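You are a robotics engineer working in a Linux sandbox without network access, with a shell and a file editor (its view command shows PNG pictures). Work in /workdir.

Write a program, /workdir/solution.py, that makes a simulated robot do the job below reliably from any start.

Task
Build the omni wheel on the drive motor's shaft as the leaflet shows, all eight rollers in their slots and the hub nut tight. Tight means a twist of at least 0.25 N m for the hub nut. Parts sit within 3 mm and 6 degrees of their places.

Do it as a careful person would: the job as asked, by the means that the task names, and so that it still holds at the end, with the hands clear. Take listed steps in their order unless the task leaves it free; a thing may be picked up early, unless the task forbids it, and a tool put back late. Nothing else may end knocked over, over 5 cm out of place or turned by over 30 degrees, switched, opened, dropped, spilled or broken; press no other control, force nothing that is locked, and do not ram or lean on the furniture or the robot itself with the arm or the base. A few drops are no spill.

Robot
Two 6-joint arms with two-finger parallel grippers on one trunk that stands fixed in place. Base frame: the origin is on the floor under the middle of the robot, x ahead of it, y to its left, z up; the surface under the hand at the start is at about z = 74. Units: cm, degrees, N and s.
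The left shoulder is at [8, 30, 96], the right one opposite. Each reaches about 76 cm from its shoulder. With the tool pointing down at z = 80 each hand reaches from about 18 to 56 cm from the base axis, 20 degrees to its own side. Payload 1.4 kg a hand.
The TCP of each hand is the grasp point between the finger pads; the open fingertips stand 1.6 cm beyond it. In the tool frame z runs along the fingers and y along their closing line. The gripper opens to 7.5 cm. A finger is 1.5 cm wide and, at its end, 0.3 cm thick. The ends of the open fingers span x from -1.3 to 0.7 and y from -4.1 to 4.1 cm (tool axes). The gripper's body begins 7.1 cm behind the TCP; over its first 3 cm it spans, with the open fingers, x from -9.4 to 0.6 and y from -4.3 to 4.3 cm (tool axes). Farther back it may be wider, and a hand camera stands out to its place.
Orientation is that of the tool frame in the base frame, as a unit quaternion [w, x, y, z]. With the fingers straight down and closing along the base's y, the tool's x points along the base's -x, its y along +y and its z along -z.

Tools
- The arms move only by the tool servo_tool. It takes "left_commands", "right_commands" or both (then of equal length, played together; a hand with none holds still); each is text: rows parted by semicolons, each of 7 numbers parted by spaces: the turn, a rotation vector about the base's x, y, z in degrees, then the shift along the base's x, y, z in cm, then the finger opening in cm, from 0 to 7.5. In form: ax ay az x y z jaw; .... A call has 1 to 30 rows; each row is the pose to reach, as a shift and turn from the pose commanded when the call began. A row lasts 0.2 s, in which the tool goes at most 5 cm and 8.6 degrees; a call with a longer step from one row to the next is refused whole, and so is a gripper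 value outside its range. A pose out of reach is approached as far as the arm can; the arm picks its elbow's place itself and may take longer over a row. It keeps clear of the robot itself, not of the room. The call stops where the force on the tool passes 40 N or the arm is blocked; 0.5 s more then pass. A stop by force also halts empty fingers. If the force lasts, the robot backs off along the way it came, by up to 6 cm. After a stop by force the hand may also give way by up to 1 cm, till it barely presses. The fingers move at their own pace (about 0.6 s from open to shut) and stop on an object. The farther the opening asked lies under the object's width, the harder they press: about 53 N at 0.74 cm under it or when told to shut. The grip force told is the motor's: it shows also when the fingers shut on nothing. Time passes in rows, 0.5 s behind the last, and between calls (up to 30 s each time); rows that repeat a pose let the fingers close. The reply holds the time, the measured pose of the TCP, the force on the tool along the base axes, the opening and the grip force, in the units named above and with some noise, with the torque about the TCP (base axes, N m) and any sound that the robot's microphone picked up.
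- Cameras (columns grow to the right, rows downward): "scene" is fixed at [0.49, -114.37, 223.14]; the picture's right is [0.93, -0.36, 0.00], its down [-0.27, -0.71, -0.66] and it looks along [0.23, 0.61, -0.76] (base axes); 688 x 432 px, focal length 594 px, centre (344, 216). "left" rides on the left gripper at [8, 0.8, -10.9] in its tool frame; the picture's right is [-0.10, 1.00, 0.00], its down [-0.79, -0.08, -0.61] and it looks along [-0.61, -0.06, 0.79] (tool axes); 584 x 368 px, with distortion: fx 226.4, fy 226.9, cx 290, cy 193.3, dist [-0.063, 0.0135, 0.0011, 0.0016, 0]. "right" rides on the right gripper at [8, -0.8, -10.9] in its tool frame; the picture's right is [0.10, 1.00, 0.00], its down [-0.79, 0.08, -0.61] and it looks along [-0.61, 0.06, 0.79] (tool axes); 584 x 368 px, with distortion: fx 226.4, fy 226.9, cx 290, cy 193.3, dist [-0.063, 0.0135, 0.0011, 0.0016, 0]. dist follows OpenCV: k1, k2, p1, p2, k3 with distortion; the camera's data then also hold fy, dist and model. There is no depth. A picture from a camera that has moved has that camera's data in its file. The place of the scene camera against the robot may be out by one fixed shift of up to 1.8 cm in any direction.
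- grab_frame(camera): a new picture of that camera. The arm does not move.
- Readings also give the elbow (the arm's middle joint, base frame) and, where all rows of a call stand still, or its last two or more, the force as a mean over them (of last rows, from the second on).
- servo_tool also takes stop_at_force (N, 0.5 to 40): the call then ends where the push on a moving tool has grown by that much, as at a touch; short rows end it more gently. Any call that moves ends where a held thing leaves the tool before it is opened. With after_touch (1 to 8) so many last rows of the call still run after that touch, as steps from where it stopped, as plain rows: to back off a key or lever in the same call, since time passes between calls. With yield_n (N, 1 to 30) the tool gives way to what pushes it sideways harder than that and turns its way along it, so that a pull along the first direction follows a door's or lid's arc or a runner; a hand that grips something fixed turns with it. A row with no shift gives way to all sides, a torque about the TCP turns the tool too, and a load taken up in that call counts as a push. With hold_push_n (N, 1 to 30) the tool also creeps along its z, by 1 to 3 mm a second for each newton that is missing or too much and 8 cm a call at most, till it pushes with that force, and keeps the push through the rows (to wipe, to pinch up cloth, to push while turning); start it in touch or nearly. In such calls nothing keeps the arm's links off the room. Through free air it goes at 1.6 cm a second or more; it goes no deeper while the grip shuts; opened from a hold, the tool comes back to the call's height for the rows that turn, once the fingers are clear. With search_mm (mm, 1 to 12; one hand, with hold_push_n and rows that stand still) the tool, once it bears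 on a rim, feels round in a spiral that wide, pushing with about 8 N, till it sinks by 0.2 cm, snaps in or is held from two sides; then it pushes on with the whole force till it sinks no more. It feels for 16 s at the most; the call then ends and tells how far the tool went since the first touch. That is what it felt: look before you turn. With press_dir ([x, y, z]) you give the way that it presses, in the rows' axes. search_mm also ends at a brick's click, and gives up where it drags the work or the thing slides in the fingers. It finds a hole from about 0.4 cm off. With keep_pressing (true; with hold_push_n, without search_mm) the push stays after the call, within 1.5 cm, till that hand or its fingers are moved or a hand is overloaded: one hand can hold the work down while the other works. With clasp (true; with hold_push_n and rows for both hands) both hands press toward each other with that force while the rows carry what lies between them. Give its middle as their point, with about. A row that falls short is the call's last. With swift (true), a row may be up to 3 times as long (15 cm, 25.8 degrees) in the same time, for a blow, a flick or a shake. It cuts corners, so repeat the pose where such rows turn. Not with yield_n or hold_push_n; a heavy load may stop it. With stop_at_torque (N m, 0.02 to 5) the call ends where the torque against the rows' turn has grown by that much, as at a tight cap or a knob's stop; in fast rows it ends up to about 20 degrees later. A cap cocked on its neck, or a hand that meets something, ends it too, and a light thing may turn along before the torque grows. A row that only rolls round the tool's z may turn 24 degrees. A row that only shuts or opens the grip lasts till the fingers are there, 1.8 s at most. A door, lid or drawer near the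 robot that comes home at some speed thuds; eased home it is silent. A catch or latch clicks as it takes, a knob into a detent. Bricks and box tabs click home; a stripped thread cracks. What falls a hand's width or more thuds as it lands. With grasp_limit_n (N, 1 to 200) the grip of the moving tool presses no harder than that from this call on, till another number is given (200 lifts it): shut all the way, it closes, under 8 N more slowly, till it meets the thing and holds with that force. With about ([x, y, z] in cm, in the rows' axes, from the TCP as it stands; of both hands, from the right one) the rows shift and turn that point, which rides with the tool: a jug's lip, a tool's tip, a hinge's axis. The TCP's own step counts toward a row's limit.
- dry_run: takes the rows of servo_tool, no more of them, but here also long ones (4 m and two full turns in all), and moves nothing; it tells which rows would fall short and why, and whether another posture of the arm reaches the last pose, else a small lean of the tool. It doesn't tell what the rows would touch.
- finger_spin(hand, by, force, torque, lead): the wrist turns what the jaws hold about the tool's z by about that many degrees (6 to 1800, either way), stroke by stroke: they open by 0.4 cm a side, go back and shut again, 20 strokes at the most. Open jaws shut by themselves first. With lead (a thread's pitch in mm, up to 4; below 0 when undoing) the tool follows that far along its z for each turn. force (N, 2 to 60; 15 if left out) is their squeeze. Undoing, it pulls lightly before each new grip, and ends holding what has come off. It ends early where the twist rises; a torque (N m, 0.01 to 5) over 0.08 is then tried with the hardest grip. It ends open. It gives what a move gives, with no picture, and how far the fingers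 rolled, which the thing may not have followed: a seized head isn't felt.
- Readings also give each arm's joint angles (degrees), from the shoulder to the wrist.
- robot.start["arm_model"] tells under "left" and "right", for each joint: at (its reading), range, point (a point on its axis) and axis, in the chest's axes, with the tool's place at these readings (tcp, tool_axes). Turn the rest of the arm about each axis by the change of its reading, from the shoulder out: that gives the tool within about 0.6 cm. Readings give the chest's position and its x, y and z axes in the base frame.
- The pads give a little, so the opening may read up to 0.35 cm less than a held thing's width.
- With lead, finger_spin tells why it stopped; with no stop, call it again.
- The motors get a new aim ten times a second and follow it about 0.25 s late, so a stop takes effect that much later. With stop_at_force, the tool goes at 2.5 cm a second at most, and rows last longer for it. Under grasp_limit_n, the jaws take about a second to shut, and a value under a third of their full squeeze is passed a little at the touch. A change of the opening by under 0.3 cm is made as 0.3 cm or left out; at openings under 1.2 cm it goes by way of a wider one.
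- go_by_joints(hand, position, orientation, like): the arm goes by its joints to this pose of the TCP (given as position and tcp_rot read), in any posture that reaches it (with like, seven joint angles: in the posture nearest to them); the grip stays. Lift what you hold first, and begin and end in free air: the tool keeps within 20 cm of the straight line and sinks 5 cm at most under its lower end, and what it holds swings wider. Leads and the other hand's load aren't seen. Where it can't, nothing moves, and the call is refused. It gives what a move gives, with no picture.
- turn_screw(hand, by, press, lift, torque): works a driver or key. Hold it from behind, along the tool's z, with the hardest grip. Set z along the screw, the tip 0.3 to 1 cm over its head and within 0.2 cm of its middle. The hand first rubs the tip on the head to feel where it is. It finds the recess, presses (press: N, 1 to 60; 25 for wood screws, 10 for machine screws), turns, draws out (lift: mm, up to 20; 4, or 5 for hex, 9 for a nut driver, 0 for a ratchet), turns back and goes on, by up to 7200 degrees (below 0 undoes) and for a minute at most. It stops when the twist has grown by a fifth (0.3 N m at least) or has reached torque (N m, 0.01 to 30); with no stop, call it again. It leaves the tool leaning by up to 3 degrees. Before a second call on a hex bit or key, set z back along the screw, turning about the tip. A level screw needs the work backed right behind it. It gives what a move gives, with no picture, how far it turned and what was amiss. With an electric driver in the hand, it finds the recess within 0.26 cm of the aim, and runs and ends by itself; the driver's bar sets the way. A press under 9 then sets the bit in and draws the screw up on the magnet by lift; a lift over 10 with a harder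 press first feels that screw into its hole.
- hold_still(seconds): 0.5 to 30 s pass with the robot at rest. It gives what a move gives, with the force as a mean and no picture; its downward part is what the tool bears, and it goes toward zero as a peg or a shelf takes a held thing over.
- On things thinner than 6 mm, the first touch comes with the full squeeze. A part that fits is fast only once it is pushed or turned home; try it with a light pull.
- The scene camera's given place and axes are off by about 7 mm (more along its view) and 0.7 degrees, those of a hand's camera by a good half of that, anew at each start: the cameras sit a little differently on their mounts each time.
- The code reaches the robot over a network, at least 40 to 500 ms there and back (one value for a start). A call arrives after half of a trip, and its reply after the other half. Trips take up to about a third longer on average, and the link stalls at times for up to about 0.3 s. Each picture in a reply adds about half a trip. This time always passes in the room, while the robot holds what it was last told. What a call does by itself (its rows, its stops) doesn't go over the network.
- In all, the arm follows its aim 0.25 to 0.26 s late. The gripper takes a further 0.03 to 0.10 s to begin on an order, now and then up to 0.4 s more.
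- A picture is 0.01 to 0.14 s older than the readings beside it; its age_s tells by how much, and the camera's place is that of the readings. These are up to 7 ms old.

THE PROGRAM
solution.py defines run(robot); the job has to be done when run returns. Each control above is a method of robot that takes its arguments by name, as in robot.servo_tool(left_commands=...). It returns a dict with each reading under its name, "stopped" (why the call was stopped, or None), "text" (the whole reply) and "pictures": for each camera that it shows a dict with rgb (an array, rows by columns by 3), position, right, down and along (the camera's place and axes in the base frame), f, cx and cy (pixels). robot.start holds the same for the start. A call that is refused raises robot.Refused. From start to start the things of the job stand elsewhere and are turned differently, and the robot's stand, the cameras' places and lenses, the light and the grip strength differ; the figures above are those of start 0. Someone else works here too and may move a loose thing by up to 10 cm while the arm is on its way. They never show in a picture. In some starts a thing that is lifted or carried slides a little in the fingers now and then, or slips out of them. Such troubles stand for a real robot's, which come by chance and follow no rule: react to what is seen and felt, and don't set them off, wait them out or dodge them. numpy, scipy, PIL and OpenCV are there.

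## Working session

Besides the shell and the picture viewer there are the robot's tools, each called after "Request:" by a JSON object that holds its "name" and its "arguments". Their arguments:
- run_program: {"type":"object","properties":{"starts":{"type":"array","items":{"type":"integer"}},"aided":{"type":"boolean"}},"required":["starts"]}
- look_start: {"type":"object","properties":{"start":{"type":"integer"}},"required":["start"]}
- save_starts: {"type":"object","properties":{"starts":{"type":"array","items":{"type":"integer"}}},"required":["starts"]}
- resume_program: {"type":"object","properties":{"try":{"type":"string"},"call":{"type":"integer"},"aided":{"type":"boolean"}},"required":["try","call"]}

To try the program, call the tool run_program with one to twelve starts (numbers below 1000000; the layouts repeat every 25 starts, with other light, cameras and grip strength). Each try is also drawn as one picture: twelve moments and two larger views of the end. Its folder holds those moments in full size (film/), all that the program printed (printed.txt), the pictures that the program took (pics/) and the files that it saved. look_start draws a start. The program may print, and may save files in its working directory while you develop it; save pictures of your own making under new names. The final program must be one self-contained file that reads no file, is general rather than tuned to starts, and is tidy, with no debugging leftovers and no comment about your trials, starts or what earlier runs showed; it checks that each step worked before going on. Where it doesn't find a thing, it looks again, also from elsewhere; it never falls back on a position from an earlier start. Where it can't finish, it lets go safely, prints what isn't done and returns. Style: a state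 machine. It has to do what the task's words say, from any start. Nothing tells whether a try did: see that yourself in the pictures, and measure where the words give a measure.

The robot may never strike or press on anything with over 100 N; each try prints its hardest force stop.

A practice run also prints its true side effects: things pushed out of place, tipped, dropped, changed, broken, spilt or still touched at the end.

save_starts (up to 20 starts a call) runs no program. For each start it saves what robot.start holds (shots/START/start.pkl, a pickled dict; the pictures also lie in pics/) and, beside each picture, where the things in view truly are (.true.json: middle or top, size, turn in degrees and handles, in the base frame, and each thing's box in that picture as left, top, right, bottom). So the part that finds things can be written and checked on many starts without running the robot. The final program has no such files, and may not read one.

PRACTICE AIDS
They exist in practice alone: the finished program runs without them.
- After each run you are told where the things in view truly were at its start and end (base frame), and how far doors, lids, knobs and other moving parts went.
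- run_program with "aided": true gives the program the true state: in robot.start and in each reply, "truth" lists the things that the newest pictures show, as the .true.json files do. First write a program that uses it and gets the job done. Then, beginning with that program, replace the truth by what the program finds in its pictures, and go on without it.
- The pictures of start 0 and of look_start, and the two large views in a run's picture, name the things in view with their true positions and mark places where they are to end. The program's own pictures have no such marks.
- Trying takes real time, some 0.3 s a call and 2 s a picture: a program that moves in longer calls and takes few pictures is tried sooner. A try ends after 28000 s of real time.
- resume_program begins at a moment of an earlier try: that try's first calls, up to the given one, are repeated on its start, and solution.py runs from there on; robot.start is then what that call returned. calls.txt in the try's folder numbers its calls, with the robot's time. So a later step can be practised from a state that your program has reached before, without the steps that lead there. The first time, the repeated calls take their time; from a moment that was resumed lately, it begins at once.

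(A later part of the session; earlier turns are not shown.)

Request:
{"name": "run_program", "arguments": {"starts": [127,110,112,114,115,116,117,118,119,120,121,122]}}

```text
start 127: the program ran to its end; ended at 1524 s after 694 calls; force stops 0; side effects: none; picture: runs/045_start127/film.png
truly, at the start (base frame, cm): slotted wheel half middle [46.2, 30.2, 75.4], turned 165.0 degrees; wheel cover middle [25.6, 6.0, 74.9], turned 90.0 degrees; roller middle [31.3, 50.6, 76.1], turned -101.0 degrees; roller middle [35.8, 49.6, 76.1], turned -101.0 degrees; roller middle [40.3, 48.7, 76.1], turned -101.0 degrees; roller middle [44.8, 47.8, 76.1], turned -101.0 degrees; roller middle [50.3, -15.2, 76.1], turned -84.0 degrees; roller middle [54.8, -14.7, 76.1], turned -84.0 degrees; roller middle [59.4, -14.3, 76.1], turned -84.0 degrees; roller middle [64.0, -13.8, 76.1], turned -84.0 degrees; hub nut middle [37.6, 6.4, 74.9], turned -97.0 degrees; roller cradle middle [57.2, -14.5, 75.1], turned -84.0 degrees; roller cradle middle [38.1, 49.2, 75.1], turned -101.0 degrees; tape measure middle [83.0, -32.0, 77.3], turned -65.0 degrees
truly, at the end (base frame, cm): slotted wheel half middle [44.5, 15.0, 83.2], turned 180.0 degrees; wheel cover middle [44.5, 15.0, 83.9], turned -180.0 degrees; roller middle [40.3, 19.3, 82.6], turned -135.0 degrees; roller middle [44.6, 20.9, 82.6], turned 180.0 degrees; roller middle [48.8, 19.2, 82.6], turned 135.0 degrees; roller middle [50.5, 15.0, 82.6], turned 90.0 degrees; roller middle [40.3, 10.7, 82.6], turned -45.0 degrees; roller middle [38.5, 14.9, 82.6], turned -90.0 degrees; roller middle [48.8, 10.7, 82.6], turned -135.0 degrees; roller middle [44.6, 9.0, 82.6], turned -180.0 degrees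; hub nut middle [44.5, 15.0, 85.7], turned -132.0 degrees; roller cradle middle [37.8, 49.2, 75.1], turned -103.0 degrees; link middle [34.0, -71.0, 75.9], turned -90.0 degrees; parts board middle [39.7, -71.0, 74.8], turned -90.0 degrees
@124 Setback: the slotted half does not go into its seat
@501 Setback: the hub nut is not where it was
The wheel is built and its nut is tight.
half:7/1/1 roller:9/8/8 cover:1/1/1 nut:1/1/1 real 719 s

start 110: the program ran to its end; ended at 1517 s after 654 calls; force stops 0; side effects: none; picture: runs/045_start110/film.png
truly, at the start (base frame, cm): slotted wheel half middle [56.3, 30.0, 75.4], turned 54.0 degrees; wheel cover middle [32.1, 2.5, 74.9], turned -69.0 degrees; roller middle [42.3, 48.0, 76.1], turned -99.0 degrees; roller middle [46.8, 47.3, 76.1], turned -99.0 degrees; roller middle [51.3, 46.6, 76.1], turned -99.0 degrees; roller middle [55.9, 45.9, 76.1], turned -99.0 degrees; roller middle [34.9, -28.8, 76.1], turned -60.0 degrees; roller middle [38.9, -26.5, 76.1], turned -60.0 degrees; roller middle [42.9, -24.2, 76.1], turned -60.0 degrees; roller middle [46.9, -22.0, 76.1], turned -60.0 degrees; hub nut middle [63.7, -9.7, 74.9], turned -166.0 degrees; roller cradle middle [41.0, -25.3, 75.1], turned -60.0 degrees; roller cradle middle [49.1, 46.9, 75.1], turned -99.0 degrees
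truly, at the end (base frame, cm): slotted wheel half middle [49.5, 10.0, 83.2], turned -178.0 degrees; wheel cover middle [49.5, 10.0, 83.9], turned -178.0 degrees; roller middle [55.5, 10.2, 82.6], turned 92.0 degrees; roller middle [45.1, 14.0, 82.6], turned -133.0 degrees; roller middle [49.3, 16.0, 82.6], turned -178.0 degrees; roller middle [53.6, 14.4, 82.6], turned 137.0 degrees; roller middle [53.9, 5.8, 82.6], turned 47.0 degrees; roller middle [49.7, 4.0, 82.6], turned 2.0 degrees; roller middle [43.5, 9.8, 82.6], turned 92.0 degrees; roller middle [45.4, 5.6, 82.6], turned -43.0 degrees; hub nut middle [49.5, 10.0, 85.7], turned -159.0 degrees; roller cradle middle [48.4, 47.0, 75.1], turned -99.0 degrees; roller cradle middle [41.2, -25.2, 75.1], turned -60.0 degrees; link middle [39.0, -76.0, 75.9], turned -90.0 degrees; parts board middle [44.7, -76.0, 74.8], turned -90.0 degrees
@142 Setback: the slotted half does not go into its seat
The wheel is built and its nut is tight.
half:7/3/1 roller:8/8/8 cover:1/1/1 nut:1/1/1 real 688 s

start 112: the program ran to its end; ended at 1221 s after 464 calls; force stops 0; side effects: none; picture: runs/045_start112/film.png
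truly, at the start (base frame, cm): slotted wheel half middle [55.3, 28.1, 75.4], turned 105.0 degrees; wheel cover middle [40.7, -8.8, 74.9], turned 53.0 degrees; roller middle [37.9, 43.3, 76.1], turned -72.0 degrees; roller middle [42.3, 44.7, 76.1], turned -72.0 degrees; roller middle [46.6, 46.1, 76.1], turned -72.0 degrees; roller middle [51.0, 47.6, 76.1], turned -72.0 degrees; roller middle [44.7, -33.6, 76.1], turned -64.0 degrees; roller middle [48.8, -31.6, 76.1], turned -64.0 degrees; roller middle [53.0, -29.6, 76.1], turned -64.0 degrees; roller middle [57.1, -27.6, 76.1], turned -64.0 degrees; hub nut middle [62.0, -4.8, 74.9], turned -95.0 degrees; roller cradle middle [51.0, -30.6, 75.1], turned -64.0 degrees; roller cradle middle [44.5, 45.4, 75.1], turned -72.0 degrees; link middle [39.0, -76.0, 75.9], turned -90.0 degrees
truly, at the end (base frame, cm): slotted wheel half middle [49.5, 10.0, 83.2], turned 91.0 degrees; wheel cover middle [49.5, 10.0, 83.9], turned 91.0 degrees; roller middle [55.5, 10.0, 82.6], turned 91.0 degrees; roller middle [45.3, 14.1, 82.6], turned -134.0 degrees; roller middle [49.4, 15.9, 82.6], turned -180.0 degrees; roller middle [53.7, 14.2, 82.6], turned 135.0 degrees; roller middle [49.6, 4.0, 82.6], turned 1.0 degrees; roller middle [53.8, 5.8, 82.6], turned 46.0 degrees; roller middle [43.5, 9.9, 82.6], turned 91.0 degrees; roller middle [45.3, 5.7, 82.6], turned -45.0 degrees; hub nut middle [49.5, 10.0, 85.7], turned -97.0 degrees; roller cradle middle [44.5, 45.4, 75.1], turned -72.0 degrees; roller cradle middle [50.9, -30.6, 75.1], turned -64.0 degrees; link middle [39.0, -76.0, 75.9], turned -90.0 degrees; parts board middle [44.7, -76.0, 74.8], turned -90.0 degrees
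The wheel is built and its nut is tight.
half:1/1/1 roller:8/8/8 cover:1/1/1 nut:1/1/1 real 587 s

start 114: the program ran to its end; ended at 2485 s after 1259 calls; force stops 0; side effects: none; picture: runs/045_start114/film.png
truly, at the start (base frame, cm): slotted wheel half middle [47.9, 21.8, 75.4], turned -135.0 degrees; wheel cover middle [59.1, -14.3, 74.9], turned -94.0 degrees; roller middle [49.3, 37.8, 76.1], turned -96.0 degrees; roller middle [53.9, 37.3, 76.1], turned -96.0 degrees; roller middle [58.5, 36.8, 76.1], turned -96.0 degrees; roller middle [63.0, 36.4, 76.1], turned -96.0 degrees; roller middle [44.2, -40.0, 76.1], turned -100.0 degrees; roller middle [48.8, -40.8, 76.1], turned -100.0 degrees; roller middle [53.3, -41.6, 76.1], turned -100.0 degrees; roller middle [57.8, -42.4, 76.1], turned -100.0 degrees; hub nut middle [44.0, -17.7, 74.9], turned 77.0 degrees; roller cradle middle [56.2, 37.1, 75.1], turned -96.0 degrees; roller cradle middle [51.1, -41.2, 75.1], turned -100.0 degrees
truly, at the end (base frame, cm): slotted wheel half middle [49.5, 0.0, 83.2], turned -89.0 degrees; wheel cover middle [49.5, -0.1, 83.9], turned -89.0 degrees; roller middle [45.2, 4.2, 82.6], turned -134.0 degrees; roller middle [49.4, 6.0, 82.6], turned -179.0 degrees; roller middle [53.7, 4.2, 82.6], turned 135.0 degrees; roller middle [55.5, 0.0, 82.6], turned 90.0 degrees; roller middle [53.8, -4.2, 82.6], turned -135.0 degrees; roller middle [49.5, -6.0, 82.6], turned -180.0 degrees; roller middle [45.3, -4.3, 82.6], turned 136.0 degrees; roller middle [43.5, -0.1, 82.6], turned 91.0 degrees; hub nut middle [49.5, 0.0, 85.7], turned 49.0 degrees; roller cradle middle [50.9, -41.3, 75.1], turned -99.0 degrees; roller cradle middle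 [55.5, 37.2, 75.1], turned -96.0 degrees
@126 Setback: the slotted half does not go into its seat
@237 Setback: the slotted half does not go into its seat
@283 Setback: the left arm cannot reach there
@360 Setback: the right arm cannot reach there
@378 Setback: the fingers missed the slotted half
@493 Setback: the slotted half does not go into its seat
@524 Setback: the slotted half slipped out of the fingers
@559 Setback: the right arm cannot reach there
@668 Setback: the slotted half does not go into its seat
The wheel is built and its nut is tight.
half:30/2/1 roller:12/8/8 cover:1/1/1 nut:1/1/1 real 1109 s

start 115: the program ran to its end; ended at 1428 s after 619 calls; force stops 0; side effects: none; picture: runs/045_start115/film.png
truly, at the start (base frame, cm): slotted wheel half middle [53.2, 21.6, 75.4], turned -14.0 degrees; wheel cover middle [37.2, -5.3, 74.9], turned 101.0 degrees; roller middle [43.0, 39.1, 76.1], turned -65.0 degrees; roller middle [47.1, 41.1, 76.1], turned -65.0 degrees; roller middle [51.3, 43.0, 76.1], turned -65.0 degrees; roller middle [55.5, 44.9, 76.1], turned -65.0 degrees; roller middle [49.0, -36.5, 76.1], turned -61.0 degrees; roller middle [53.0, -34.2, 76.1], turned -61.0 degrees; roller middle [57.0, -32.0, 76.1], turned -61.0 degrees; roller middle [61.0, -29.7, 76.1], turned -61.0 degrees; hub nut middle [38.8, -39.2, 74.9], turned 4.0 degrees; roller cradle middle [55.0, -33.1, 75.1], turned -61.0 degrees; roller cradle middle [49.3, 42.0, 75.1], turned -65.0 degrees
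truly, at the end (base frame, cm): slotted wheel half middle [54.5, 5.0, 83.2], turned -92.0 degrees; wheel cover middle [54.5, 5.0, 83.9], turned 178.0 degrees; roller middle [58.9, 9.1, 82.6], turned -47.0 degrees; roller middle [60.5, 4.8, 82.6], turned 88.0 degrees; roller middle [50.4, 9.4, 82.6], turned -138.0 degrees; roller middle [54.7, 11.0, 82.6], turned 178.0 degrees; roller middle [58.6, 0.6, 82.6], turned 43.0 degrees; roller middle [48.5, 5.2, 82.6], turned 87.0 degrees; roller middle [50.1, 0.9, 82.6], turned -47.0 degrees; roller middle [54.3, -1.1, 82.6], turned -2.0 degrees; hub nut middle [54.5, 5.0, 85.7], turned -38.0 degrees; roller cradle middle [49.2, 42.0, 75.1], turned -65.0 degrees; roller cradle middle [54.9, -33.3, 75.1], turned -61.0 degrees
The wheel is built and its nut is tight.
half:1/1/1 roller:10/8/8 cover:1/1/1 nut:1/1/1 real 639 s

start 116: the program ran to its end; ended at 1104 s after 530 calls; force stops 0; side effects: none; picture: runs/045_start116/film.png
truly, at the start (base frame, cm): slotted wheel half middle [55.7, -5.2, 75.4], turned -121.0 degrees; wheel cover middle [32.0, 3.7, 74.9], turned -141.0 degrees; roller middle [51.0, 37.4, 76.1], turned -96.0 degrees; roller middle [55.6, 36.9, 76.1], turned -96.0 degrees; roller middle [60.2, 36.4, 76.1], turned -96.0 degrees; roller middle [64.8, 35.9, 76.1], turned -96.0 degrees; roller middle [32.7, -27.7, 76.1], turned -61.0 degrees; roller middle [36.7, -25.4, 76.1], turned -61.0 degrees; roller middle [40.7, -23.2, 76.1], turned -61.0 degrees; roller middle [44.7, -20.9, 76.1], turned -61.0 degrees; hub nut middle [64.5, 19.3, 74.9], turned -103.0 degrees; roller cradle middle [38.8, -24.3, 75.1], turned -61.0 degrees; parts board middle [44.7, -71.0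, 74.8], turned -90.0 degrees
truly, at the end (base frame, cm): slotted wheel half middle [49.5, 15.0, 83.2], turned -90.0 degrees; wheel cover middle [49.5, 15.0, 83.9], turned 179.0 degrees; roller middle [55.5, 14.9, 82.6], turned 90.0 degrees; roller middle [45.3, 19.3, 82.6], turned -135.0 degrees; roller middle [53.8, 19.1, 82.6], turned 134.0 degrees; roller middle [53.8, 10.7, 82.6], turned -136.0 degrees; roller middle [49.6, 21.0, 82.6], turned 0.0 degrees; roller middle [49.4, 9.0, 82.6], turned 0.0 degrees; roller middle [45.2, 10.8, 82.6], turned 135.0 degrees; roller middle [43.5, 15.0, 82.6], turned 89.0 degrees; hub nut middle [49.5, 15.0, 85.7], turned -70.0 degrees; roller cradle middle [38.8, -24.3, 75.1], turned -61.0 degrees; parts board middle [44.7, -71.0, 74.8], turned -90.0 degrees; roller cradle middle [57.8, 36.7, 75.1], turned -96.0 degrees
The wheel is built and its nut is tight.
half:1/1/1 roller:10/8/8 cover:1/1/1 nut:1/1/1 real 592 s

start 117: the program ran to its end; ended at 1159 s after 519 calls; force stops 0; side effects: none; picture: runs/045_start117/film.png
truly, at the start (base frame, cm): slotted wheel half middle [37.5, 19.6, 75.4], turned 115.0 degrees; wheel cover middle [57.7, -8.2, 74.9], turned 97.0 degrees; roller middle [38.2, 36.1, 76.1], turned -59.0 degrees; roller middle [42.1, 38.4, 76.1], turned -59.0 degrees; roller middle [46.1, 40.8, 76.1], turned -59.0 degrees; roller middle [50.0, 43.1, 76.1], turned -59.0 degrees; roller middle [44.6, -27.0, 76.1], turned -70.0 degrees; roller middle [49.0, -25.4, 76.1], turned -70.0 degrees; roller middle [53.3, -23.9, 76.1], turned -70.0 degrees; roller middle [57.6, -22.3, 76.1], turned -70.0 degrees; hub nut middle [66.6, -43.1, 74.9], turned -38.0 degrees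; roller cradle middle [44.1, 39.6, 75.1], turned -59.0 degrees; roller cradle middle [51.2, -24.6, 75.1], turned -70.0 degrees
truly, at the end (base frame, cm): slotted wheel half middle [49.5, 5.0, 83.2], turned 90.0 degrees; wheel cover middle [49.5, 5.0, 83.9], turned 90.0 degrees; roller middle [53.8, 9.2, 82.6], turned -46.0 degrees; roller middle [55.5, 5.0, 82.6], turned -90.0 degrees; roller middle [45.3, 9.3, 82.6], turned 45.0 degrees; roller middle [49.6, 11.0, 82.6], turned 0.0 degrees; roller middle [53.8, 0.7, 82.6], turned 45.0 degrees; roller middle [49.6, -1.0, 82.6], turned 0.0 degrees; roller middle [45.3, 0.8, 82.6], turned -45.0 degrees; roller middle [43.6, 5.0, 82.6], turned 90.0 degrees; hub nut middle [49.5, 5.0, 85.7], turned -69.0 degrees; roller cradle middle [44.1, 39.6, 75.1], turned -59.0 degrees; roller cradle middle [51.1, -24.7, 75.1], turned -70.0 degrees
@357 Setback: the hub nut has moved
The wheel is built and its nut is tight.
half:1/1/1 roller:9/8/8 cover:1/1/1 nut:1/1/1 real 603 s

start 118: the program ran to its end; ended at 1107 s after 540 calls; force stops 0; side effects: none; picture: runs/045_start118/film.png
truly, at the start (base frame, cm): slotted wheel half middle [62.1, 23.4, 75.4], turned -82.0 degrees; wheel cover middle [56.9, -13.0, 74.9], turned 174.0 degrees; roller middle [47.2, 39.6, 76.1], turned -99.0 degrees; roller middle [51.7, 39.0, 76.1], turned -99.0 degrees; roller middle [56.3, 38.3, 76.1], turned -99.0 degrees; roller middle [60.8, 37.6, 76.1], turned -99.0 degrees; roller middle [49.1, -28.8, 76.1], turned -125.0 degrees; roller middle [52.9, -31.4, 76.1], turned -125.0 degrees; roller middle [56.7, -34.1, 76.1], turned -125.0 degrees; roller middle [60.4, -36.7, 76.1], turned -125.0 degrees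; hub nut middle [38.2, -13.5, 74.9], turned 74.0 degrees; roller cradle middle [54.8, -32.8, 75.1], turned -125.0 degrees; roller cradle middle [54.0, 38.6, 75.1], turned -99.0 degrees
truly, at the end (base frame, cm): slotted wheel half middle [49.5, 5.0, 83.2], turned -90.0 degrees; wheel cover middle [49.5, 5.0, 83.9], turned 180.0 degrees; roller middle [45.3, 9.3, 82.6], turned -135.0 degrees; roller middle [55.6, 5.0, 82.6], turned 90.0 degrees; roller middle [49.6, 11.0, 82.6], turned 180.0 degrees; roller middle [53.8, 9.3, 82.6], turned 135.0 degrees; roller middle [49.5, -1.0, 82.6], turned 180.0 degrees; roller middle [45.3, 0.7, 82.6], turned 135.0 degrees; roller middle [43.5, 5.0, 82.6], turned -90.0 degrees; roller middle [53.7, 0.8, 82.6], turned -135.0 degrees; hub nut middle [49.5, 5.0, 85.7], turned 139.0 degrees; roller cradle middle [53.4, 38.7, 75.1], turned -99.0 degrees; roller cradle middle [54.1, -32.4, 75.1], turned -125.0 degrees
@329 Setback: the cover is not where it was
@335 Setback: no hand can get at the cover
The wheel is built and its nut is tight.
half:1/1/1 roller:9/8/8 cover:1/1/1 nut:1/1/1 real 570 s

start 119: the program ran to its end; ended at 1114 s after 477 calls; force stops 0; side effects: none; picture: runs/045_start119/film.png
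truly, at the start (base frame, cm): slotted wheel half middle [47.8, 22.1, 75.4], turned 65.0 degrees; wheel cover middle [39.8, -10.0, 74.9], turned -24.0 degrees; roller middle [52.4, 40.6, 76.1], turned -98.0 degrees; roller middle [57.0, 40.0, 76.1], turned -98.0 degrees; roller middle [61.5, 39.4, 76.1], turned -98.0 degrees; roller middle [66.1, 38.7, 76.1], turned -98.0 degrees; roller middle [47.0, -27.2, 76.1], turned -119.0 degrees; roller middle [51.0, -29.4, 76.1], turned -119.0 degrees; roller middle [55.1, -31.6, 76.1], turned -119.0 degrees; roller middle [59.1, -33.8, 76.1], turned -119.0 degrees; hub nut middle [53.5, -15.9, 74.9], turned -69.0 degrees; roller cradle middle [53.1, -30.5, 75.1], turned -119.0 degrees
truly, at the end (base frame, cm): slotted wheel half middle [49.5, 5.0, 83.2], turned 0.0 degrees; wheel cover middle [49.5, 5.0, 83.9], turned 0.0 degrees; roller middle [45.3, 9.3, 82.6], turned -135.0 degrees; roller middle [49.6, 10.9, 82.6], turned 180.0 degrees; roller middle [55.5, 5.0, 82.6], turned 90.0 degrees; roller middle [53.8, 9.2, 82.6], turned 135.0 degrees; roller middle [53.8, 0.7, 82.6], turned -135.0 degrees; roller middle [49.5, -1.0, 82.6], turned 180.0 degrees; roller middle [45.3, 0.7, 82.6], turned 135.0 degrees; roller middle [43.5, 5.0, 82.6], turned -90.0 degrees; hub nut middle [49.5, 5.0, 85.7], turned -71.0 degrees; roller cradle middle [53.1, -30.5, 75.1], turned -119.0 degrees; roller cradle middle [59.2, 39.6, 75.1], turned -98.0 degrees
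The wheel is built and its nut is tight.
half:1/1/1 roller:8/8/8 cover:1/1/1 nut:1/1/1 real 564 s

start 120: the program ran to its end; ended at 1198 s after 510 calls; force stops 0; side effects: none; picture: runs/045_start120/film.png
truly, at the start (base frame, cm): slotted wheel half middle [33.7, 34.1, 75.4], turned -15.0 degrees; wheel cover middle [55.0, 5.6, 74.9], turned -177.0 degrees; roller middle [30.0, 53.2, 76.1], turned -109.0 degrees; roller middle [34.3, 51.7, 76.1], turned -109.0 degrees; roller middle [38.7, 50.2, 76.1], turned -109.0 degrees; roller middle [43.0, 48.7, 76.1], turned -109.0 degrees; roller middle [36.0, -19.6, 76.1], turned -55.0 degrees; roller middle [39.8, -16.9, 76.1], turned -55.0 degrees; roller middle [43.6, -14.3, 76.1], turned -55.0 degrees; roller middle [47.3, -11.7, 76.1], turned -55.0 degrees; hub nut middle [44.5, -28.5, 74.9], turned -179.0 degrees; roller cradle middle [41.7, -15.6, 75.1], turned -55.0 degrees; roller cradle middle [36.6, 50.9, 75.1], turned -109.0 degrees; link middle [34.0, -71.0, 75.9], turned -90.0 degrees; parts board middle [39.7, -71.0, 74.8], turned -90.0 degrees; tape measure middle [83.0, -32.0, 77.3], turned -65.0 degrees
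truly, at the end (base frame, cm): slotted wheel half middle [44.5, 15.0, 83.2], turned -90.0 degrees; wheel cover middle [44.5, 15.0, 83.9], turned 180.0 degrees; roller middle [48.8, 10.8, 82.6], turned -135.0 degrees; roller middle [40.3, 19.3, 82.6], turned -135.0 degrees; roller middle [48.8, 19.2, 82.6], turned 135.0 degrees; roller middle [50.5, 15.0, 82.6], turned 90.0 degrees; roller middle [44.6, 21.0, 82.6], turned -1.0 degrees; roller middle [38.5, 15.0, 82.6], turned 90.0 degrees; roller middle [44.5, 9.0, 82.6], turned 180.0 degrees; roller middle [40.2, 10.8, 82.6], turned 135.0 degrees; hub nut middle [44.5, 15.0, 85.7], turned -159.0 degrees; roller cradle middle [36.6, 50.9, 75.1], turned -109.0 degrees; link middle [34.0, -71.0, 75.9], turned -90.0 degrees; parts board middle [39.7, -71.0, 74.8], turned -90.0 degrees; roller cradle middle [41.7, -15.4, 75.1], turned -56.0 degrees
The wheel is built and its nut is tight.
half:1/1/1 roller:11/11/8 cover:1/1/1 nut:1/1/1 real 639 s

start 121: the program ran to its end; ended at 689 s after 371 calls; force stops 1, the hardest at 40 N; side effects: ow roller1 is still touched; picture: runs/045_start121/film.png
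truly, at the start (base frame, cm): slotted wheel half middle [34.7, 9.1, 75.4], turned -23.0 degrees; wheel cover middle [53.5, -12.8, 74.9], turned -47.0 degrees; roller middle [44.1, 39.0, 76.1], turned -128.0 degrees; roller middle [47.7, 36.2, 76.1], turned -128.0 degrees; roller middle [51.4, 33.3, 76.1], turned -128.0 degrees; roller middle [55.0, 30.5, 76.1], turned -128.0 degrees; roller middle [46.4, -35.7, 76.1], turned -111.0 degrees; roller middle [50.7, -37.4, 76.1], turned -111.0 degrees; roller middle [55.0, -39.0, 76.1], turned -111.0 degrees; roller middle [59.3, -40.6, 76.1], turned -111.0 degrees; hub nut middle [30.2, -30.1, 74.9], turned -25.0 degrees; roller cradle middle [52.9, -38.2, 75.1], turned -111.0 degrees; roller cradle middle [49.6, 34.7, 75.1], turned -128.0 degrees
truly, at the end (base frame, cm): slotted wheel half middle [49.5, 0.0, 83.2], turned -90.0 degrees; wheel cover middle [53.5, -12.8, 74.9], turned -47.0 degrees; roller middle [43.9, 39.4, 76.1], turned -129.0 degrees; roller middle [43.6, 36.5, 79.5], turned -128.0 degrees; roller middle [51.2, 33.7, 76.1], turned -128.0 degrees; roller middle [54.8, 30.8, 76.1], turned -128.0 degrees; roller middle [45.2, -4.2, 82.6], turned 135.0 degrees; roller middle [50.7, -37.3, 76.1], turned -111.0 degrees; roller middle [55.0, -39.0, 76.1], turned -111.0 degrees; roller middle [53.8, -4.2, 82.6], turned -135.0 degrees; hub nut middle [30.2, -30.1, 74.9], turned -25.0 degrees; roller cradle middle [49.4, 35.1, 75.1], turned -128.0 degrees; roller cradle middle [52.9, -38.2, 75.1], turned -111.0 degrees; notebook middle [85.5, 46.0, 74.6], turned -8.0 degrees
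@139 Setback: the slotted half does not go into its seat
@231 Setback: the fingers missed the roller
@284 Setback: the right arm cannot reach there
@359 Setback: the roller cannot be seated as it is held
@362 Setback: there is no place to put the roller
@365 Setback: there is no place to put the roller
@368 Setback: there is no place to put the roller
@371 = self.bring_over(shift(*spot, part.table_height) @ rot(2, turn) @ lying
                           for spot in bench.free_spots(part.shape.radius) for turn in (0.0, 60.0, 120.0))
  File "/workdir/omni.py", line 1728, in bring_over
    raise Setback('there is no place to put the %s' % part.shape.name)
          ~~~~~~~^^^^^^^^^^^^^^^^^^^^^^^^^^^^^^^^^^^^^^^^^^^^^^^^^^^^^
  File "/workdir/dev.py", line 106, in si
    if SEEN[-4:]==[a]*4 and 'slipped' not in a[0]: raise RuntimeError('repeats')
                                                   ^^^^^^^^^^^^^^^^^^^^^^^^^^^^^
RuntimeError: repeats

half:7/1/1 roller:4/4/2 cover:0/0/0 nut:0/0/0 real 427 s

start 122: the program ran to its end; ended at 1256 s after 566 calls; force stops 0; side effects: none; picture: runs/045_start122/film.png
truly, at the start (base frame, cm): slotted wheel half middle [54.4, 17.5, 75.4], turned -147.0 degrees; wheel cover middle [52.1, -17.9, 74.9], turned -115.0 degrees; roller middle [40.2, 33.8, 76.1], turned -66.0 degrees; roller middle [44.4, 35.7, 76.1], turned -66.0 degrees; roller middle [48.6, 37.6, 76.1], turned -66.0 degrees; roller middle [52.8, 39.5, 76.1], turned -66.0 degrees; roller middle [52.6, -35.4, 76.1], turned -114.0 degrees; roller middle [56.8, -37.3, 76.1], turned -114.0 degrees; roller middle [61.0, -39.2, 76.1], turned -114.0 degrees; roller middle [65.2, -41.1, 76.1], turned -114.0 degrees; hub nut middle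 [34.3, -30.2, 74.9], turned -56.0 degrees; roller cradle middle [46.6, 36.7, 75.1], turned -66.0 degrees; roller cradle middle [58.9, -38.2, 75.1], turned -114.0 degrees
truly, at the end (base frame, cm): slotted wheel half middle [54.5, 0.0, 83.2], turned 179.0 degrees; wheel cover middle [54.5, -0.1, 83.9], turned 179.0 degrees; roller middle [58.8, 4.1, 82.6], turned -46.0 degrees; roller middle [54.5, 5.9, 82.6], turned -1.0 degrees; roller middle [48.5, 0.1, 82.6], turned -90.0 degrees; roller middle [50.3, 4.3, 82.6], turned -136.0 degrees; roller middle [54.4, -6.0, 82.6], turned 179.0 degrees; roller middle [50.2, -4.2, 82.6], turned 134.0 degrees; roller middle [58.7, -4.3, 82.6], turned -136.0 degrees; roller middle [60.5, -0.1, 82.6], turned -91.0 degrees; hub nut middle [54.5, 0.0, 85.7], turned -103.0 degrees; roller cradle middle [46.5, 36.7, 75.1], turned -66.0 degrees; roller cradle middle [58.9, -38.2, 75.1], turned -114.0 degrees
@90 Setback: the cradle has moved
The wheel is built and its nut is tight.
half:1/1/1 roller:8/8/8 cover:1/1/1 nut:1/1/1 real 615 s
```

```bash
cd /workdir/runs && for r in 127 121; do echo == $r; awk '/^CARRY/{f=1} /SETBACK/{exit} f' 045_start$r/dev.txt | grep -v "fit .* slotted" | cut -c1-120 | head -42; done
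```

```text
== 127
CARRY @48 t=103
   sweep 49 off[0.18 0.18 6.23] rot[0.31 0.35 0.96] f[1.2, -1.1, -0.4] w2.51 tw0.01
   fit 50 motor q0.64 n58 e40 b0.38 [-0.24 -0.05 -0.07 0.11 0.19 -0.05] 
   => seen off[-0.04 -0.05 6.28] rot[0.51 0.80 1.00] f[1.2, -1.1, -0.4] w2.51 tw0.01
   glide 51 off[-0.12 -0.07 5.37] rot[0.33 0.22 -0.18] f[2.4, -1.2, -1.1] w2.51 tw0.05
   fit 52 motor q0.59 n46 e7 b0.05 [0.30 -0.14 -0.07 1.01 -0.08 0.18] 
   => seen off[-1.10 0.06 5.20] rot[-0.06 0.42 -0.11] f[2.4, -1.2, -1.1] w2.51 tw0.05
   glide 53 off[-0.39 -0.05 5.22] rot[0.05 0.90 -0.20] f[-2.3, 0.6, -1.2] w2.51 tw0.01
   trim 57 off[0.07 0.05 5.48] rot[-0.31 0.44 0.09] f[-0.8, 0.1, -1.4] w2.51 tw0.03
   fit 58 motor q0.67 n52 e9 b0.19 [-0.12 -0.10 -0.07 -0.01 -0.10 -0.06] 
   => seen off[0.10 0.12 5.55] rot[-0.13 0.53 0.19] f[-0.8, 0.1, -1.4] w2.51 tw0.03
SEAT @58 t=119
   glide 59 off[-0.29 0.18 5.01] rot[-3.87 -4.99 -0.15] f[-0.9, 0.5, 6.9] w2.51 tw0.01
   fit 60 motor q0.76 n55 e10 b-0.01 [0.46 0.44 -0.02 -0.01 0.02 0.09] 
   => seen off[-0.37 0.27 4.91] rot[-4.32 -5.59 -0.11] f[-0.9, 0.5, 6.9] w2.51 tw0.01
   glide 61 off[-0.21 0.25 4.81] rot[-4.39 -5.00 -0.23] f[-4.8, 1.9, 8.3] w2.51 tw0.00
   trim 61 off[-0.21 0.25 4.81] rot[-4.39 -5.00 -0.23] f[-4.8, 1.9, 8.3] w2.51 tw0.00
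   fit 62 motor q0.72 n57 e11 b-0.04 [0.10 -0.09 0.08 0.09 0.01 -0.07] 
   => seen off[-0.28 0.26 4.88] rot[-4.50 -4.86 -0.33] f[-4.8, 1.9, 8.3] w2.51 tw0.00
   glide 63 off[-0.27 0.27 4.86] rot[-4.46 -4.85 -0.14] f[-3.7, 0.5, 11.0] w2.51 tw-0.04
   trim 63 off[-0.27 0.27 4.86] rot[-4.46 -4.85 -0.14] f[-3.7, 0.5, 11.0] w2.51 tw-0.04
   fit 64 motor q0.69 n57 e6 b-0.07 [-0.08 0.07 -0.20 -0.05 0.05 -0.03] 
   => seen off[-0.25 0.21 4.90] rot[-4.38 -4.93 0.11] f[-3.7, 0.5, 11.0] w2.51 tw-0.04
   glide 65 off[-0.20 0.21 4.91] rot[-4.40 -4.97 0.45] f[-3.8, 0.9, 12.3] w2.51 tw-0.03
   trim 65 off[-0.20 0.21 4.91] rot[-4.40 -4.97 0.45] f[-3.8, 0.9, 12.3] w2.51 tw-0.03
   dip 66 off[-0.22 0.21 4.81] rot[-4.36 -4.84 0.46] f[-5.1, 2.0, 17.1] w2.51 tw-0.04
   bear 67 off[1.27 -0.83 5.04] rot[-3.94 -5.55 -0.19] f[-3.5, 1.2, 16.5] w2.51 tw0.00
   ENTER False
   relax 68 off[1.35 -0.86 5.26] rot[-3.96 -5.62 -0.18] f[-0.5, 0.6, 3.8] w2.51 tw0.04
   glide 69 off[1.27 -0.83 5.15] rot[-4.16 -6.18 -0.19] f[-2.2, 2.1, 15.7] w2.51 tw0.03
   glide 70 off[1.30 -0.79 5.15] rot[1.93 -8.59 0.42] f[-1.6, 0.0, 9.6] w2.51 tw0.01
   fit 71 motor q0.60 n88 e12 b0.03 [-0.56 -0.60 0.41 0.04 0.08 -0.09] 
   => seen off[1.40 -1.00 5.21] rot[2.49 -8.00 0.03] f[-1.6, 0.0, 9.6] w2.51 tw0.01
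   glide 72 off[1.26 -0.95 5.20] rot[1.90 -7.66 0.13] f[-0.1, -1.9, 13.0] w2.51 tw0.03
   trim 72 off[1.26 -0.95 5.20] rot[1.90 -7.66 0.13] f[-0.1, -1.9, 13.0] w2.51 tw0.03
   fit 73 motor q0.63 n89 e13 b0.05 [0.17 -0.27 0.04 -0.11 0.07 -0.00] 
   => seen off[1.43 -0.98 5.20] rot[1.74 -7.45 0.10] f[-0.1, -1.9, 13.0] w2.51 tw0.03
   glide 74 off[1.38 -0.95 5.19] rot[1.51 -7.31 0.16] f[0.5, -2.2, 15.4] w2.51 tw-0.03
   trim 74 off[1.38 -0.95 5.19] rot[1.51 -7.31 0.16] f[0.5, -2.2, 15.4] w2.51 tw-0.03
   fit 75 motor q0.63 n87 e16 b0.11 [0.06 0.04 0.01 -0.02 0.04 -0.02] 
   => seen off[1.38 -0.98 5.21] rot[1.46 -7.34 0.17] f[0.5, -2.2, 15.4] w2.51 tw-0.03
   glide 76 off[1.35 -0.95 5.20] rot[1.36 -7.61 0.23] f[0.2, -0.5, 14.8] w2.51 tw0.00
== 121
CARRY @49 t=94
   sweep 50 f[-0.6, 0.5, -1.7] w2.54 tw0.01
   fit 51 motor q0.68 n94 e56 b0.24 [-0.12 -0.08 -0.06 0.17 -0.05 0.02] 
   => seen f[-0.6, 0.5, -1.7] w2.54 tw0.01
   glide 52 off[-0.11 0.20 5.67] rot[0.10 0.49 -0.07] f[0.6, 1.0, 0.2] w2.54 tw-0.01
   fit 53 motor q0.63 n50 e4 b0.05 [0.18 -0.13 -0.72 0.79 0.08 0.07] 
   => seen off[-0.86 0.17 5.58] rot[-0.00 0.66 0.60] f[0.6, 1.0, 0.2] w2.54 tw-0.01
   glide 54 off[0.01 0.10 5.45] rot[0.27 0.29 0.10] f[-3.6, 1.7, -2.0] w2.54 tw0.01
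   trim 54 off[0.01 0.10 5.45] rot[0.27 0.29 0.10] f[-3.6, 1.7, -2.0] w2.54 tw0.01
   fit 55 motor q0.65 n56 e8 b0.08 [-0.15 0.47 0.26 0.10 -0.09 -0.01] 
   => seen off[-0.20 0.16 5.44] rot[0.41 -0.00 -0.14] f[-3.6, 1.7, -2.0] w2.54 tw0.01
   trim 61 off[-0.34 0.23 5.18] rot[1.11 0.37 -0.49] f[1.9, -1.4, 0.6] w2.54 tw0.02
   fit 62 motor q0.63 n54 e7 b0.11 [0.23 -0.10 0.28 0.09 -0.02 0.07] 
   => seen off[-0.39 0.30 5.11] rot[0.93 0.43 -0.85] f[1.9, -1.4, 0.6] w2.54 tw0.02
   glide 63 off[-0.19 -0.28 5.45] rot[-0.35 0.23 0.02] f[-0.3, 1.0, -0.9] w2.54 tw0.01
   trim 69 off[-0.03 0.06 5.48] rot[-0.26 0.80 0.44] f[0.9, -1.0, 0.1] w2.54 tw-0.01
SEAT @69 t=122
   glide 70 off[0.17 -0.22 4.99] rot[-5.05 -5.47 -0.25] f[1.3, -1.4, 4.2] w2.54 tw0.00
   fit 71 motor q0.61 n85 e3 b0.06 [-0.05 -0.14 0.38 -0.04 0.21 -0.09] 
   => seen off[0.24 -0.46 5.14] rot[-5.19 -5.95 -0.64] f[1.3, -1.4, 4.2] w2.54 tw0.00
   glide 72 off[0.24 -0.43 4.95] rot[-5.43 -5.61 -0.61] f[-0.5, -0.4, 7.3] w2.54 tw-0.03
   trim 72 off[0.24 -0.43 4.95] rot[-5.43 -5.61 -0.61] f[-0.5, -0.4, 7.3] w2.54 tw-0.03
   fit 73 motor q0.57 n86 e3 b-0.11 [0.00 0.19 -0.09 -0.10 0.07 -0.09] 
   => seen off[0.29 -0.50 5.05] rot[-5.43 -5.80 -0.54] f[-0.5, -0.4, 7.3] w2.54 tw-0.03
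   glide 74 off[0.33 -0.47 5.04] rot[-5.58 -5.99 -0.41] f[-0.2, -0.2, 9.9] w2.54 tw-0.05
   trim 75 off[0.34 -0.47 5.05] rot[-5.60 -6.01 -0.41] f[-1.0, -0.1, 11.5] w2.54 tw0.02
   fit 76 motor q0.58 n87 e1 b-0.14 [0.12 -0.12 -0.03 0.01 0.03 0.00] 
   => seen off[0.36 -0.48 5.04] rot[-5.70 -5.85 -0.39] f[-1.0, -0.1, 11.5] w2.54 tw0.02
   glide 77 off[0.37 -0.46 5.04] rot[-5.72 -5.84 -0.28] f[-2.4, 0.5, 8.6] w2.54 tw-0.01
   trim 78 off[0.38 -0.46 5.02] rot[-5.79 -5.89 -0.20] f[-3.4, -0.5, 8.7] w2.54 tw0.00
   dip 79 off[0.42 -0.48 4.89] rot[-5.75 -5.83 -0.17] f[-3.1, 1.2, 12.9] w2.54 tw-0.04
   bear 80 off[1.41 -1.26 4.99] rot[-4.98 -5.62 -0.09] f[-3.2, 2.0, 11.3] w2.54 tw0.00
   ENTER False
   relax 81 off[1.45 -1.28 5.34] rot[-5.03 -5.72 -0.07] f[-1.8, 1.9, 1.6] w2.54 tw0.03
   glide 82 off[1.40 -1.25 5.27] rot[-5.54 -6.40 -0.03] f[0.2, -0.5, 10.1] w2.54 tw0.00
   glide 83 off[1.37 -1.31 5.14] rot[0.55 -7.99 0.19] f[-2.4, 1.0, 4.0] w2.54 tw-0.02
   fit 84 motor q0.61 n85 e12 b-0.09 [-0.22 -0.50 -0.27 0.00 -0.25 -0.06] 
   => seen off[1.48 -1.10 5.15] rot[0.87 -6.95 0.49] f[-2.4, 1.0, 4.0] w2.54 tw-0.02
   glide 85 off[1.39 -1.04 5.34] rot[0.78 -8.19 0.66] f[2.5, -2.1, 5.5] w2.54 tw-0.05
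   trim 85 off[1.39 -1.04 5.34] rot[0.78 -8.19 0.66] f[2.5, -2.1, 5.5] w2.54 tw-0.05
   fit 86 motor q0.61 n82 e5 b0.03 [-0.02 0.13 0.31 0.01 0.05 0.06] 
   => seen off[1.34 -1.10 5.28] rot[0.82 -8.12 0.30] f[2.5, -2.1, 5.5] w2.54 tw-0.05
```

```bash
cd /workdir/runs && awk '/^CHOOSE @2[0-9][0-9] /{f=1} f' 045_start121/dev.txt | cut -c1-135 | head -230 | grep -v -E "fit .* roller q(0\.9|1)|^   trim" | head -150
```

```text
CHOOSE @224 t=412
 job left roller [48.09 36.49 76.13] -> roller 1 cost 2.8 lean 25 roll 0
FETCH @224 t=412
   sweep 225 f[0.5, -1.4, 1.0] w3.12 tw0.02
   sweep 226 f[-0.8, -0.7, 0.5] w3.63 tw-0.01
   fit 227 cradle q0.94 n216 e223 b-0.01 [0.08 0.65 0.43 -0.30 0.38 -0.17] 
   fit 227 roller q0.76 n19 e12 b-0.00 [-0.73 0.54 -0.34 -0.05 0.02 0.04] x2
   glide 228 f[-5.0, -1.7, 7.9] w3.63 tw-0.03
   fit 229 cradle q0.96 n199 e220 b0.05 [0.20 -0.04 -0.12 0.05 0.05 -0.13] 
   fit 229 roller q0.79 n19 e13 b-0.02 [-0.64 0.49 0.07 -0.04 0.01 0.07] x2
   glide 230 f[-6.4, -3.4, 24.2] w3.59 tw-0.13
    !! stopped 231 stopped in row 1 (left hand): the force on the tool passed its limit at 40 N (the readings are from after the stop);
   shut 231 f[-1.2, -1.2, 2.7] w0.00 tw-0.01
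** SETBACK 231 the fingers missed the roller
RECOVER @231 t=435
   relax 232 f[-0.5, 0.2, 5.9] w0.00 tw-0.03
   let_go 233 f[0.8, 0.4, -0.6] w0.82 tw-0.02
   glide 234 f[0.5, -0.1, -0.3] w0.82 tw0.01
CHOOSE @234 t=441
 job right roller [47.10 -36.17 75.82] -> roller 1 cost 4.6 lean 25 roll 0
FETCH @234 t=441
   sweep 235 f[0.2, 0.3, -0.6] w0.82 tw0.03
   sweep 236 f[-0.9, -0.4, 0.7] w3.63 tw-0.01
   fit 237 cradle q0.95 n253 e289 b-0.01 [0.42 0.39 -0.19 -0.07 -0.07 0.19] 
   glide 238 f[1.0, 0.2, 0.8] w3.63 tw0.02
   fit 239 cradle q0.95 n262 e294 b-0.06 [0.06 -0.06 -0.21 -0.08 0.01 -0.04] 
   glide 241 f[0.2, 0.2, 0.6] w3.63 tw-0.02
   shut 246 f[-2.0, 0.9, 0.4] w2.42 tw-0.01
   glide 247 f[-0.4, 0.6, -0.9] w2.42 tw0.02
CARRY @248 t=471
   sweep 249 off[0.00 -1.00 5.62] rot[-2.05 -1.24 1.63] f[-2.1, -1.1, -0.2] w2.42 tw0.02
   fit 250 slotted half q0.88 n359 e303 b0.04 [0.21 0.26 0.06 0.39 -0.28 -0.07] 
   => seen off[0.28 -0.49 5.67] rot[-2.11 -0.92 1.55] f[-2.1, -1.1, -0.2] w2.42 tw0.02
SEAT @250 t=477
   glide 251 off[-0.57 -0.29 2.08] rot[0.04 -6.78 -0.05] f[-1.2, -0.1, -1.0] w2.42 tw-0.01
   fit 252 slotted half q0.83 n307 e250 b0.06 [-0.32 0.01 1.07 -0.47 0.08 -0.09] 
   => seen off[-0.79 -0.75 2.17] rot[-0.13 -7.22 -0.87] f[-1.2, -0.1, -1.0] w2.42 tw-0.01
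   glide 253 off[0.01 -0.70 2.58] rot[-0.84 -7.60 -0.11] f[-0.1, 0.7, 0.2] w2.42 tw-0.02
   fit 254 slotted half q0.84 n343 e268 b0.05 [0.26 -0.13 -0.08 0.08 -0.03 0.03] 
   => seen off[0.06 -0.63 2.54] rot[-0.63 -7.25 -0.33] f[-0.1, 0.7, 0.2] w2.42 tw-0.02
   glide 255 off[0.10 -0.72 2.47] rot[-1.12 -7.46 -0.31] f[2.0, 1.2, -0.2] w2.42 tw0.00
   fit 256 slotted half q0.83 n339 e263 b0.03 [0.08 0.01 0.02 -0.07 -0.02 -0.01] 
   => seen off[0.14 -0.80 2.47] rot[-1.11 -7.47 -0.38] f[2.0, 1.2, -0.2] w2.42 tw0.00
   glide 257 off[0.07 -0.62 2.04] rot[-0.96 -7.29 -0.40] f[3.4, 1.4, 0.0] w2.42 tw0.01
   dip 261 off[0.39 -0.08 1.10] rot[0.44 -6.49 -0.00] f[-4.3, -3.4, 5.0] w2.42 tw0.01
   bear 262 off[-0.29 -0.88 0.35] rot[-1.05 -3.15 1.03] f[-3.1, 0.0, 1.5] w2.42 tw-0.07
   ENTER True
   bear 263 off[-0.16 -1.03 -0.24] rot[-1.09 -0.08 0.38] f[-1.2, -1.1, 1.6] w2.42 tw0.00
   fit 264 slotted half q0.86 n224 e195 b-0.00 [-0.14 1.52 -0.57 0.10 -0.04 -0.01] 
   => seen off[-0.04 -0.90 -0.06] rot[-2.62 -0.15 1.02] f[-1.2, -1.1, 1.6] w2.42 tw0.00
   PRESS False
   relax 265 off[0.09 -1.27 0.52] rot[-2.98 -0.17 1.25] f[-3.1, -1.6, -0.6] w2.42 tw-0.01
   glide 266 off[0.50 -1.98 2.84] rot[-3.96 -0.59 1.41] f[2.8, 1.3, -0.7] w2.42 tw-0.01
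   glide 267 off[0.01 -1.30 4.41] rot[-4.09 -8.62 0.55] f[-3.9, -1.7, -0.2] w2.42 tw0.03
   fit 268 roller q0.76 n29 e14 b-0.26 [0.58 -0.14 0.46 0.01 0.07 -0.00] 
   fit 268 slotted half q0.10 n363 e-210 b-0.19 [-0.30 -1.59 1.25 -0.68 -0.30 0.04] x5
   => seen off[0.08 -1.31 4.41] rot[-4.19 -9.20 1.01] f[-3.9, -1.7, -0.2] w2.42 tw0.03
   glide 269 off[0.20 -0.44 1.51] rot[-0.19 -7.08 0.59] f[-3.2, -1.6, -0.1] w2.42 tw0.02
   fit 271 slotted half q0.82 n343 e266 b0.06 [0.17 -1.72 0.11 0.11 0.14 0.01] 
   => seen off[0.24 -0.80 2.38] rot[0.97 -6.49 0.05] f[-2.6, -1.9, -0.7] w2.42 tw0.00
   glide 272 off[0.08 -0.48 1.58] rot[-0.14 -7.06 0.08] f[3.2, 1.9, -0.7] w2.42 tw0.00
   fit 277 slotted half q0.83 n338 e261 b0.06 [-0.01 -0.01 0.33 -0.01 -0.00 0.05] 
   => seen off[0.33 -0.15 2.26] rot[0.01 -6.96 0.23] f[-0.3, -0.9, -1.2] w2.42 tw0.01
   dip 278 off[0.34 -0.01 1.07] rot[0.92 -6.42 0.23] f[-5.2, -3.2, 3.8] w2.42 tw0.04
   bear 279 off[-0.32 -0.57 0.44] rot[-0.82 -2.99 1.00] f[-4.0, -0.3, 0.9] w2.42 tw0.01
   ENTER True
   bear 280 off[-0.15 -0.61 0.29] rot[-0.59 0.04 0.12] f[-3.8, -2.4, 3.3] w2.42 tw0.01
   fit 281 roller q0.87 n24 e15 b-0.20 [-0.06 -0.04 0.11 0.01 0.01 -0.01] 
   fit 281 slotted half q0.87 n255 e207 b0.04 [-0.12 2.03 0.01 -0.12 -0.10 -0.07] 
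   => seen off[-0.04 -0.70 0.59] rot[-2.66 0.00 0.24] f[-3.8, -2.4, 3.3] w2.42 tw0.01
   bear 282 off[0.29 -0.82 0.58] rot[-1.58 -0.17 3.32] f[-1.9, -1.3, 3.0] w2.42 tw-0.06
   fit 283 slotted half q0.82 n249 e193 b-0.00 [-1.09 0.00 0.24 0.01 0.25 0.05] 
   => seen off[-0.05 -0.80 0.55] rot[-1.62 -1.26 2.96] f[-1.9, -1.3, 3.0] w2.42 tw-0.06
   PRESS False
   relax 284 off[0.14 -1.27 1.01] rot[-1.94 -1.47 3.27] f[0.8, 0.3, -0.3] w2.42 tw-0.06
** SETBACK 284 the right arm cannot reach there
RECOVER @284 t=533
   relax 285 off[0.36 -1.72 1.59] rot[-2.81 -1.82 3.38] f[0.2, 1.0, 0.8] w2.42 tw-0.06
   glide 286 off[0.28 -1.58 0.83] rot[-2.16 -1.52 3.37] f[0.4, -0.2, -1.2] w2.42 tw-0.01
PUT_DOWN @286 t=535
   fit 287 roller q0.86 n29 e17 b-0.17 [-0.14 -0.01 -0.07 0.01 0.00 -0.00] 
   sweep 288 off[0.72 -2.41 2.78] rot[-5.01 -2.73 3.33] f[-1.1, 0.0, 1.5] w2.42 tw-0.02
    !! stopped 291 stopped in row 25 (right hand): the force on the tool changed by as much as was asked; the commanded pose now lies o
   bear 291 off[-0.52 -1.08 0.11] rot[-16.74 -3.09 -13.95] f[1.3, 0.4, -0.7] w2.42 tw-0.03
   relax 292 f[3.9, 1.2, -1.4] w2.42 tw-0.02
   let_go 293 f[2.7, 0.7, 1.4] w3.63 tw0.00
   glide 294 f[2.9, 1.9, -0.4] w3.63 tw0.04
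   fit 295 roller q0.71 n6 e2 b-0.02 [-0.03 0.01 -1.19 0.14 0.67 0.06] x6
CHOOSE @295 t=554
SEARCH @295 t=554
   sweep 296 f[-2.3, -1.3, -1.5] w3.63 tw0.03
   sweep 298 f[0.3, 0.1, 1.1] w3.63 tw-0.02
CHOOSE @299 t=561
 job right roller [65.39 -10.25 75.25] -> roller 6 cost 9.8 lean 0 roll 27
FETCH @299 t=561
   sweep 300 f[0.4, -0.7, 0.3] w3.63 tw0.00
   glide 302 f[-3.0, -1.7, 0.1] w3.63 tw0.02
   glide 306 f[-3.8, -0.9, 0.9] w3.63 tw-0.03
   shut 313 f[-7.6, -2.7, 14.7] w2.42 tw-0.06
   glide 314 f[0.9, 0.7, -0.8] w2.42 tw-0.01
   fit 315 roller q0.82 n31 e13 b-0.65 [-0.43 -0.11 0.79 0.34 0.10 -0.40] 
CARRY @315 t=590
   sweep 317 off[-0.87 -0.41 2.62] rot[-1.11 0.47 -0.64] f[0.6, 1.0, 0.9] w2.42 tw-0.01
   fit 318 roller q0.85 n31 e13 b-0.43 [0.43 0.74 0.45 -0.16 0.01 -0.15] 
   fit 318 slotted half q0.77 n371 e238 b0.02 [1.06 -0.69 -2.99 -0.06 -0.19 0.05] 
   => seen off[-0.77 -0.31 2.55] rot[-2.64 0.93 2.78] f[0.6, 1.0, 0.9] w2.42 tw-0.01
SEAT @318 t=600
   glide 319 off[-0.74 0.04 1.87] rot[0.32 6.09 1.28] f[3.3, 2.1, 0.1] w2.42 tw-0.03
   fit 320 roller q0.85 n30 e15 b-0.29 [0.86 0.84 -0.28 -0.05 0.05 -0.08] 
   fit 320 slotted half q0.76 n339 e224 b0.04 [0.16 -0.17 0.07 -0.06 0.14 0.09] 
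   => seen off[-0.67 -0.01 1.72] rot[0.10 7.29 0.91] f[3.3, 2.1, 0.1] w2.42 tw-0.03
   glide 321 off[-0.36 -0.12 1.87] rot[0.16 6.36 -1.02] f[1.6, 0.9, -0.8] w2.42 tw0.02
   fit 328 roller q0.85 n31 e17 b-0.20 [0.28 0.26 -0.23 -0.03 0.03 -0.05] 
   fit 328 slotted half q0.79 n316 e224 b0.03 [0.11 -0.07 0.27 0.04 0.05 0.03] 
   => seen off[-0.30 0.02 2.17] rot[0.97 6.44 -1.55] f[0.4, 1.2, -0.4] w2.42 tw0.02
   glide 329 off[-0.44 -0.62 1.39] rot[-1.24 6.86 -0.49] f[-1.6, -1.6, -1.2] w2.42 tw-0.06
   fit 336 roller q0.84 n31 e16 b-0.15 [0.20 0.18 -0.08 -0.02 0.02 -0.03] 
   fit 336 slotted half q0.77 n329 e228 b0.06 [0.16 -0.14 -0.26 0.12 0.06 -0.01] 
   => seen off[-0.42 -0.08 1.88] rot[-0.32 7.00 0.41] f[-1.5, -0.5, 0.8] w2.42 tw0.01
   glide 337 off[-0.44 -0.19 2.11] rot[0.49 6.96 -0.96] f[2.0, 2.4, 0.0] w2.42 tw-0.01
   dip 341 off[-0.28 0.03 1.14] rot[0.74 6.96 -1.09] f[-0.7, -0.8, 1.5] w2.42 tw0.02
   bear 342 off[0.10 -0.39 0.50] rot[-0.64 1.76 -0.40] f[2.6, 0.9, 1.1] w2.42 tw0.00
   ENTER True
   bear 343 off[0.02 -0.28 0.07] rot[-0.62 -2.14 -0.42] f[0.9, -0.3, 5.3] w2.42 tw0.06
   fit 344 roller q0.74 n22 e11 b-0.15 [0.11 0.08 -0.04 0.00 -0.00 0.00] 
   fit 344 slotted half q0.74 n318 e203 b-0.04 [1.06 -0.85 2.01 -0.28 -0.07 -0.08] 
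   => seen off[-0.06 -0.01 0.29] rot[-1.96 -2.21 -2.47] f[0.9, -0.3, 5.3] w2.42 tw0.06
   bear 345 off[0.01 0.08 0.02] rot[0.15 -1.08 1.39] f[1.7, 1.3, 1.5] w2.42 tw-0.13
   fit 346 roller q0.83 n17 e9 b-0.08 [0.11 0.11 -0.08 -0.01 0.01 -0.03] 
   fit 346 slotted half q0.74 n331 e210 b-0.03 [0.01 0.35 0.68 0.05 0.03 0.09] 
   => seen off[-0.09 0.03 -0.12] rot[0.40 -1.20 0.64] f[1.7, 1.3, 1.5] w2.42 tw-0.13
   PRESS True
RELEASE @346 t=639
   relax 347 f[1.6, 0.8, -0.3] w2.42 tw-0.02
   let_go 348 f[-0.5, 1.1, 0.0] w3.12 tw0.00
   glide 349 f[0.7, 0.3, -1.0] w3.12 tw-0.01
   fit 350 slotted half q0.79 n368 e235 b-0.14 [-0.95 0.44 -0.29 0.17 0.09 0.10] 
   seated roller 6 True [-0.02 0.01 0.01]
CHOOSE @350 t=644
 job left roller [47.85 36.89 75.85] -> roller 1 cost 5.0 lean 25 roll 0
FETCH @350 t=644
   sweep 351 f[0.8, -1.3, 1.0] w3.12 tw0.00
   sweep 352 f[-0.5, -0.5, 2.9] w3.59 tw-0.04
   fit 353 cradle q0.94 n223 e233 b0.05 [-0.13 0.04 0.10 0.05 0.02 0.06] 
   fit 353 roller q0.77 n19 e10 b-0.07 [-0.37 0.28 -0.41 -0.02 -0.01 0.12] x2
   glide 354 f[0.2, -0.7, 1.9] w3.59 tw-0.05
   fit 355 cradle q0.93 n217 e223 b-0.01 [0.16 -0.03 -0.33 -0.12 -0.10 0.01] 
   glide 356 f[-3.3, -0.8, 12.1] w3.59 tw0.01
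   shut 357 f[-2.1, -1.3, 11.4] w2.42 tw0.05
   glide 358 f[1.6, 0.0, -1.9] w2.42 tw0.00
```

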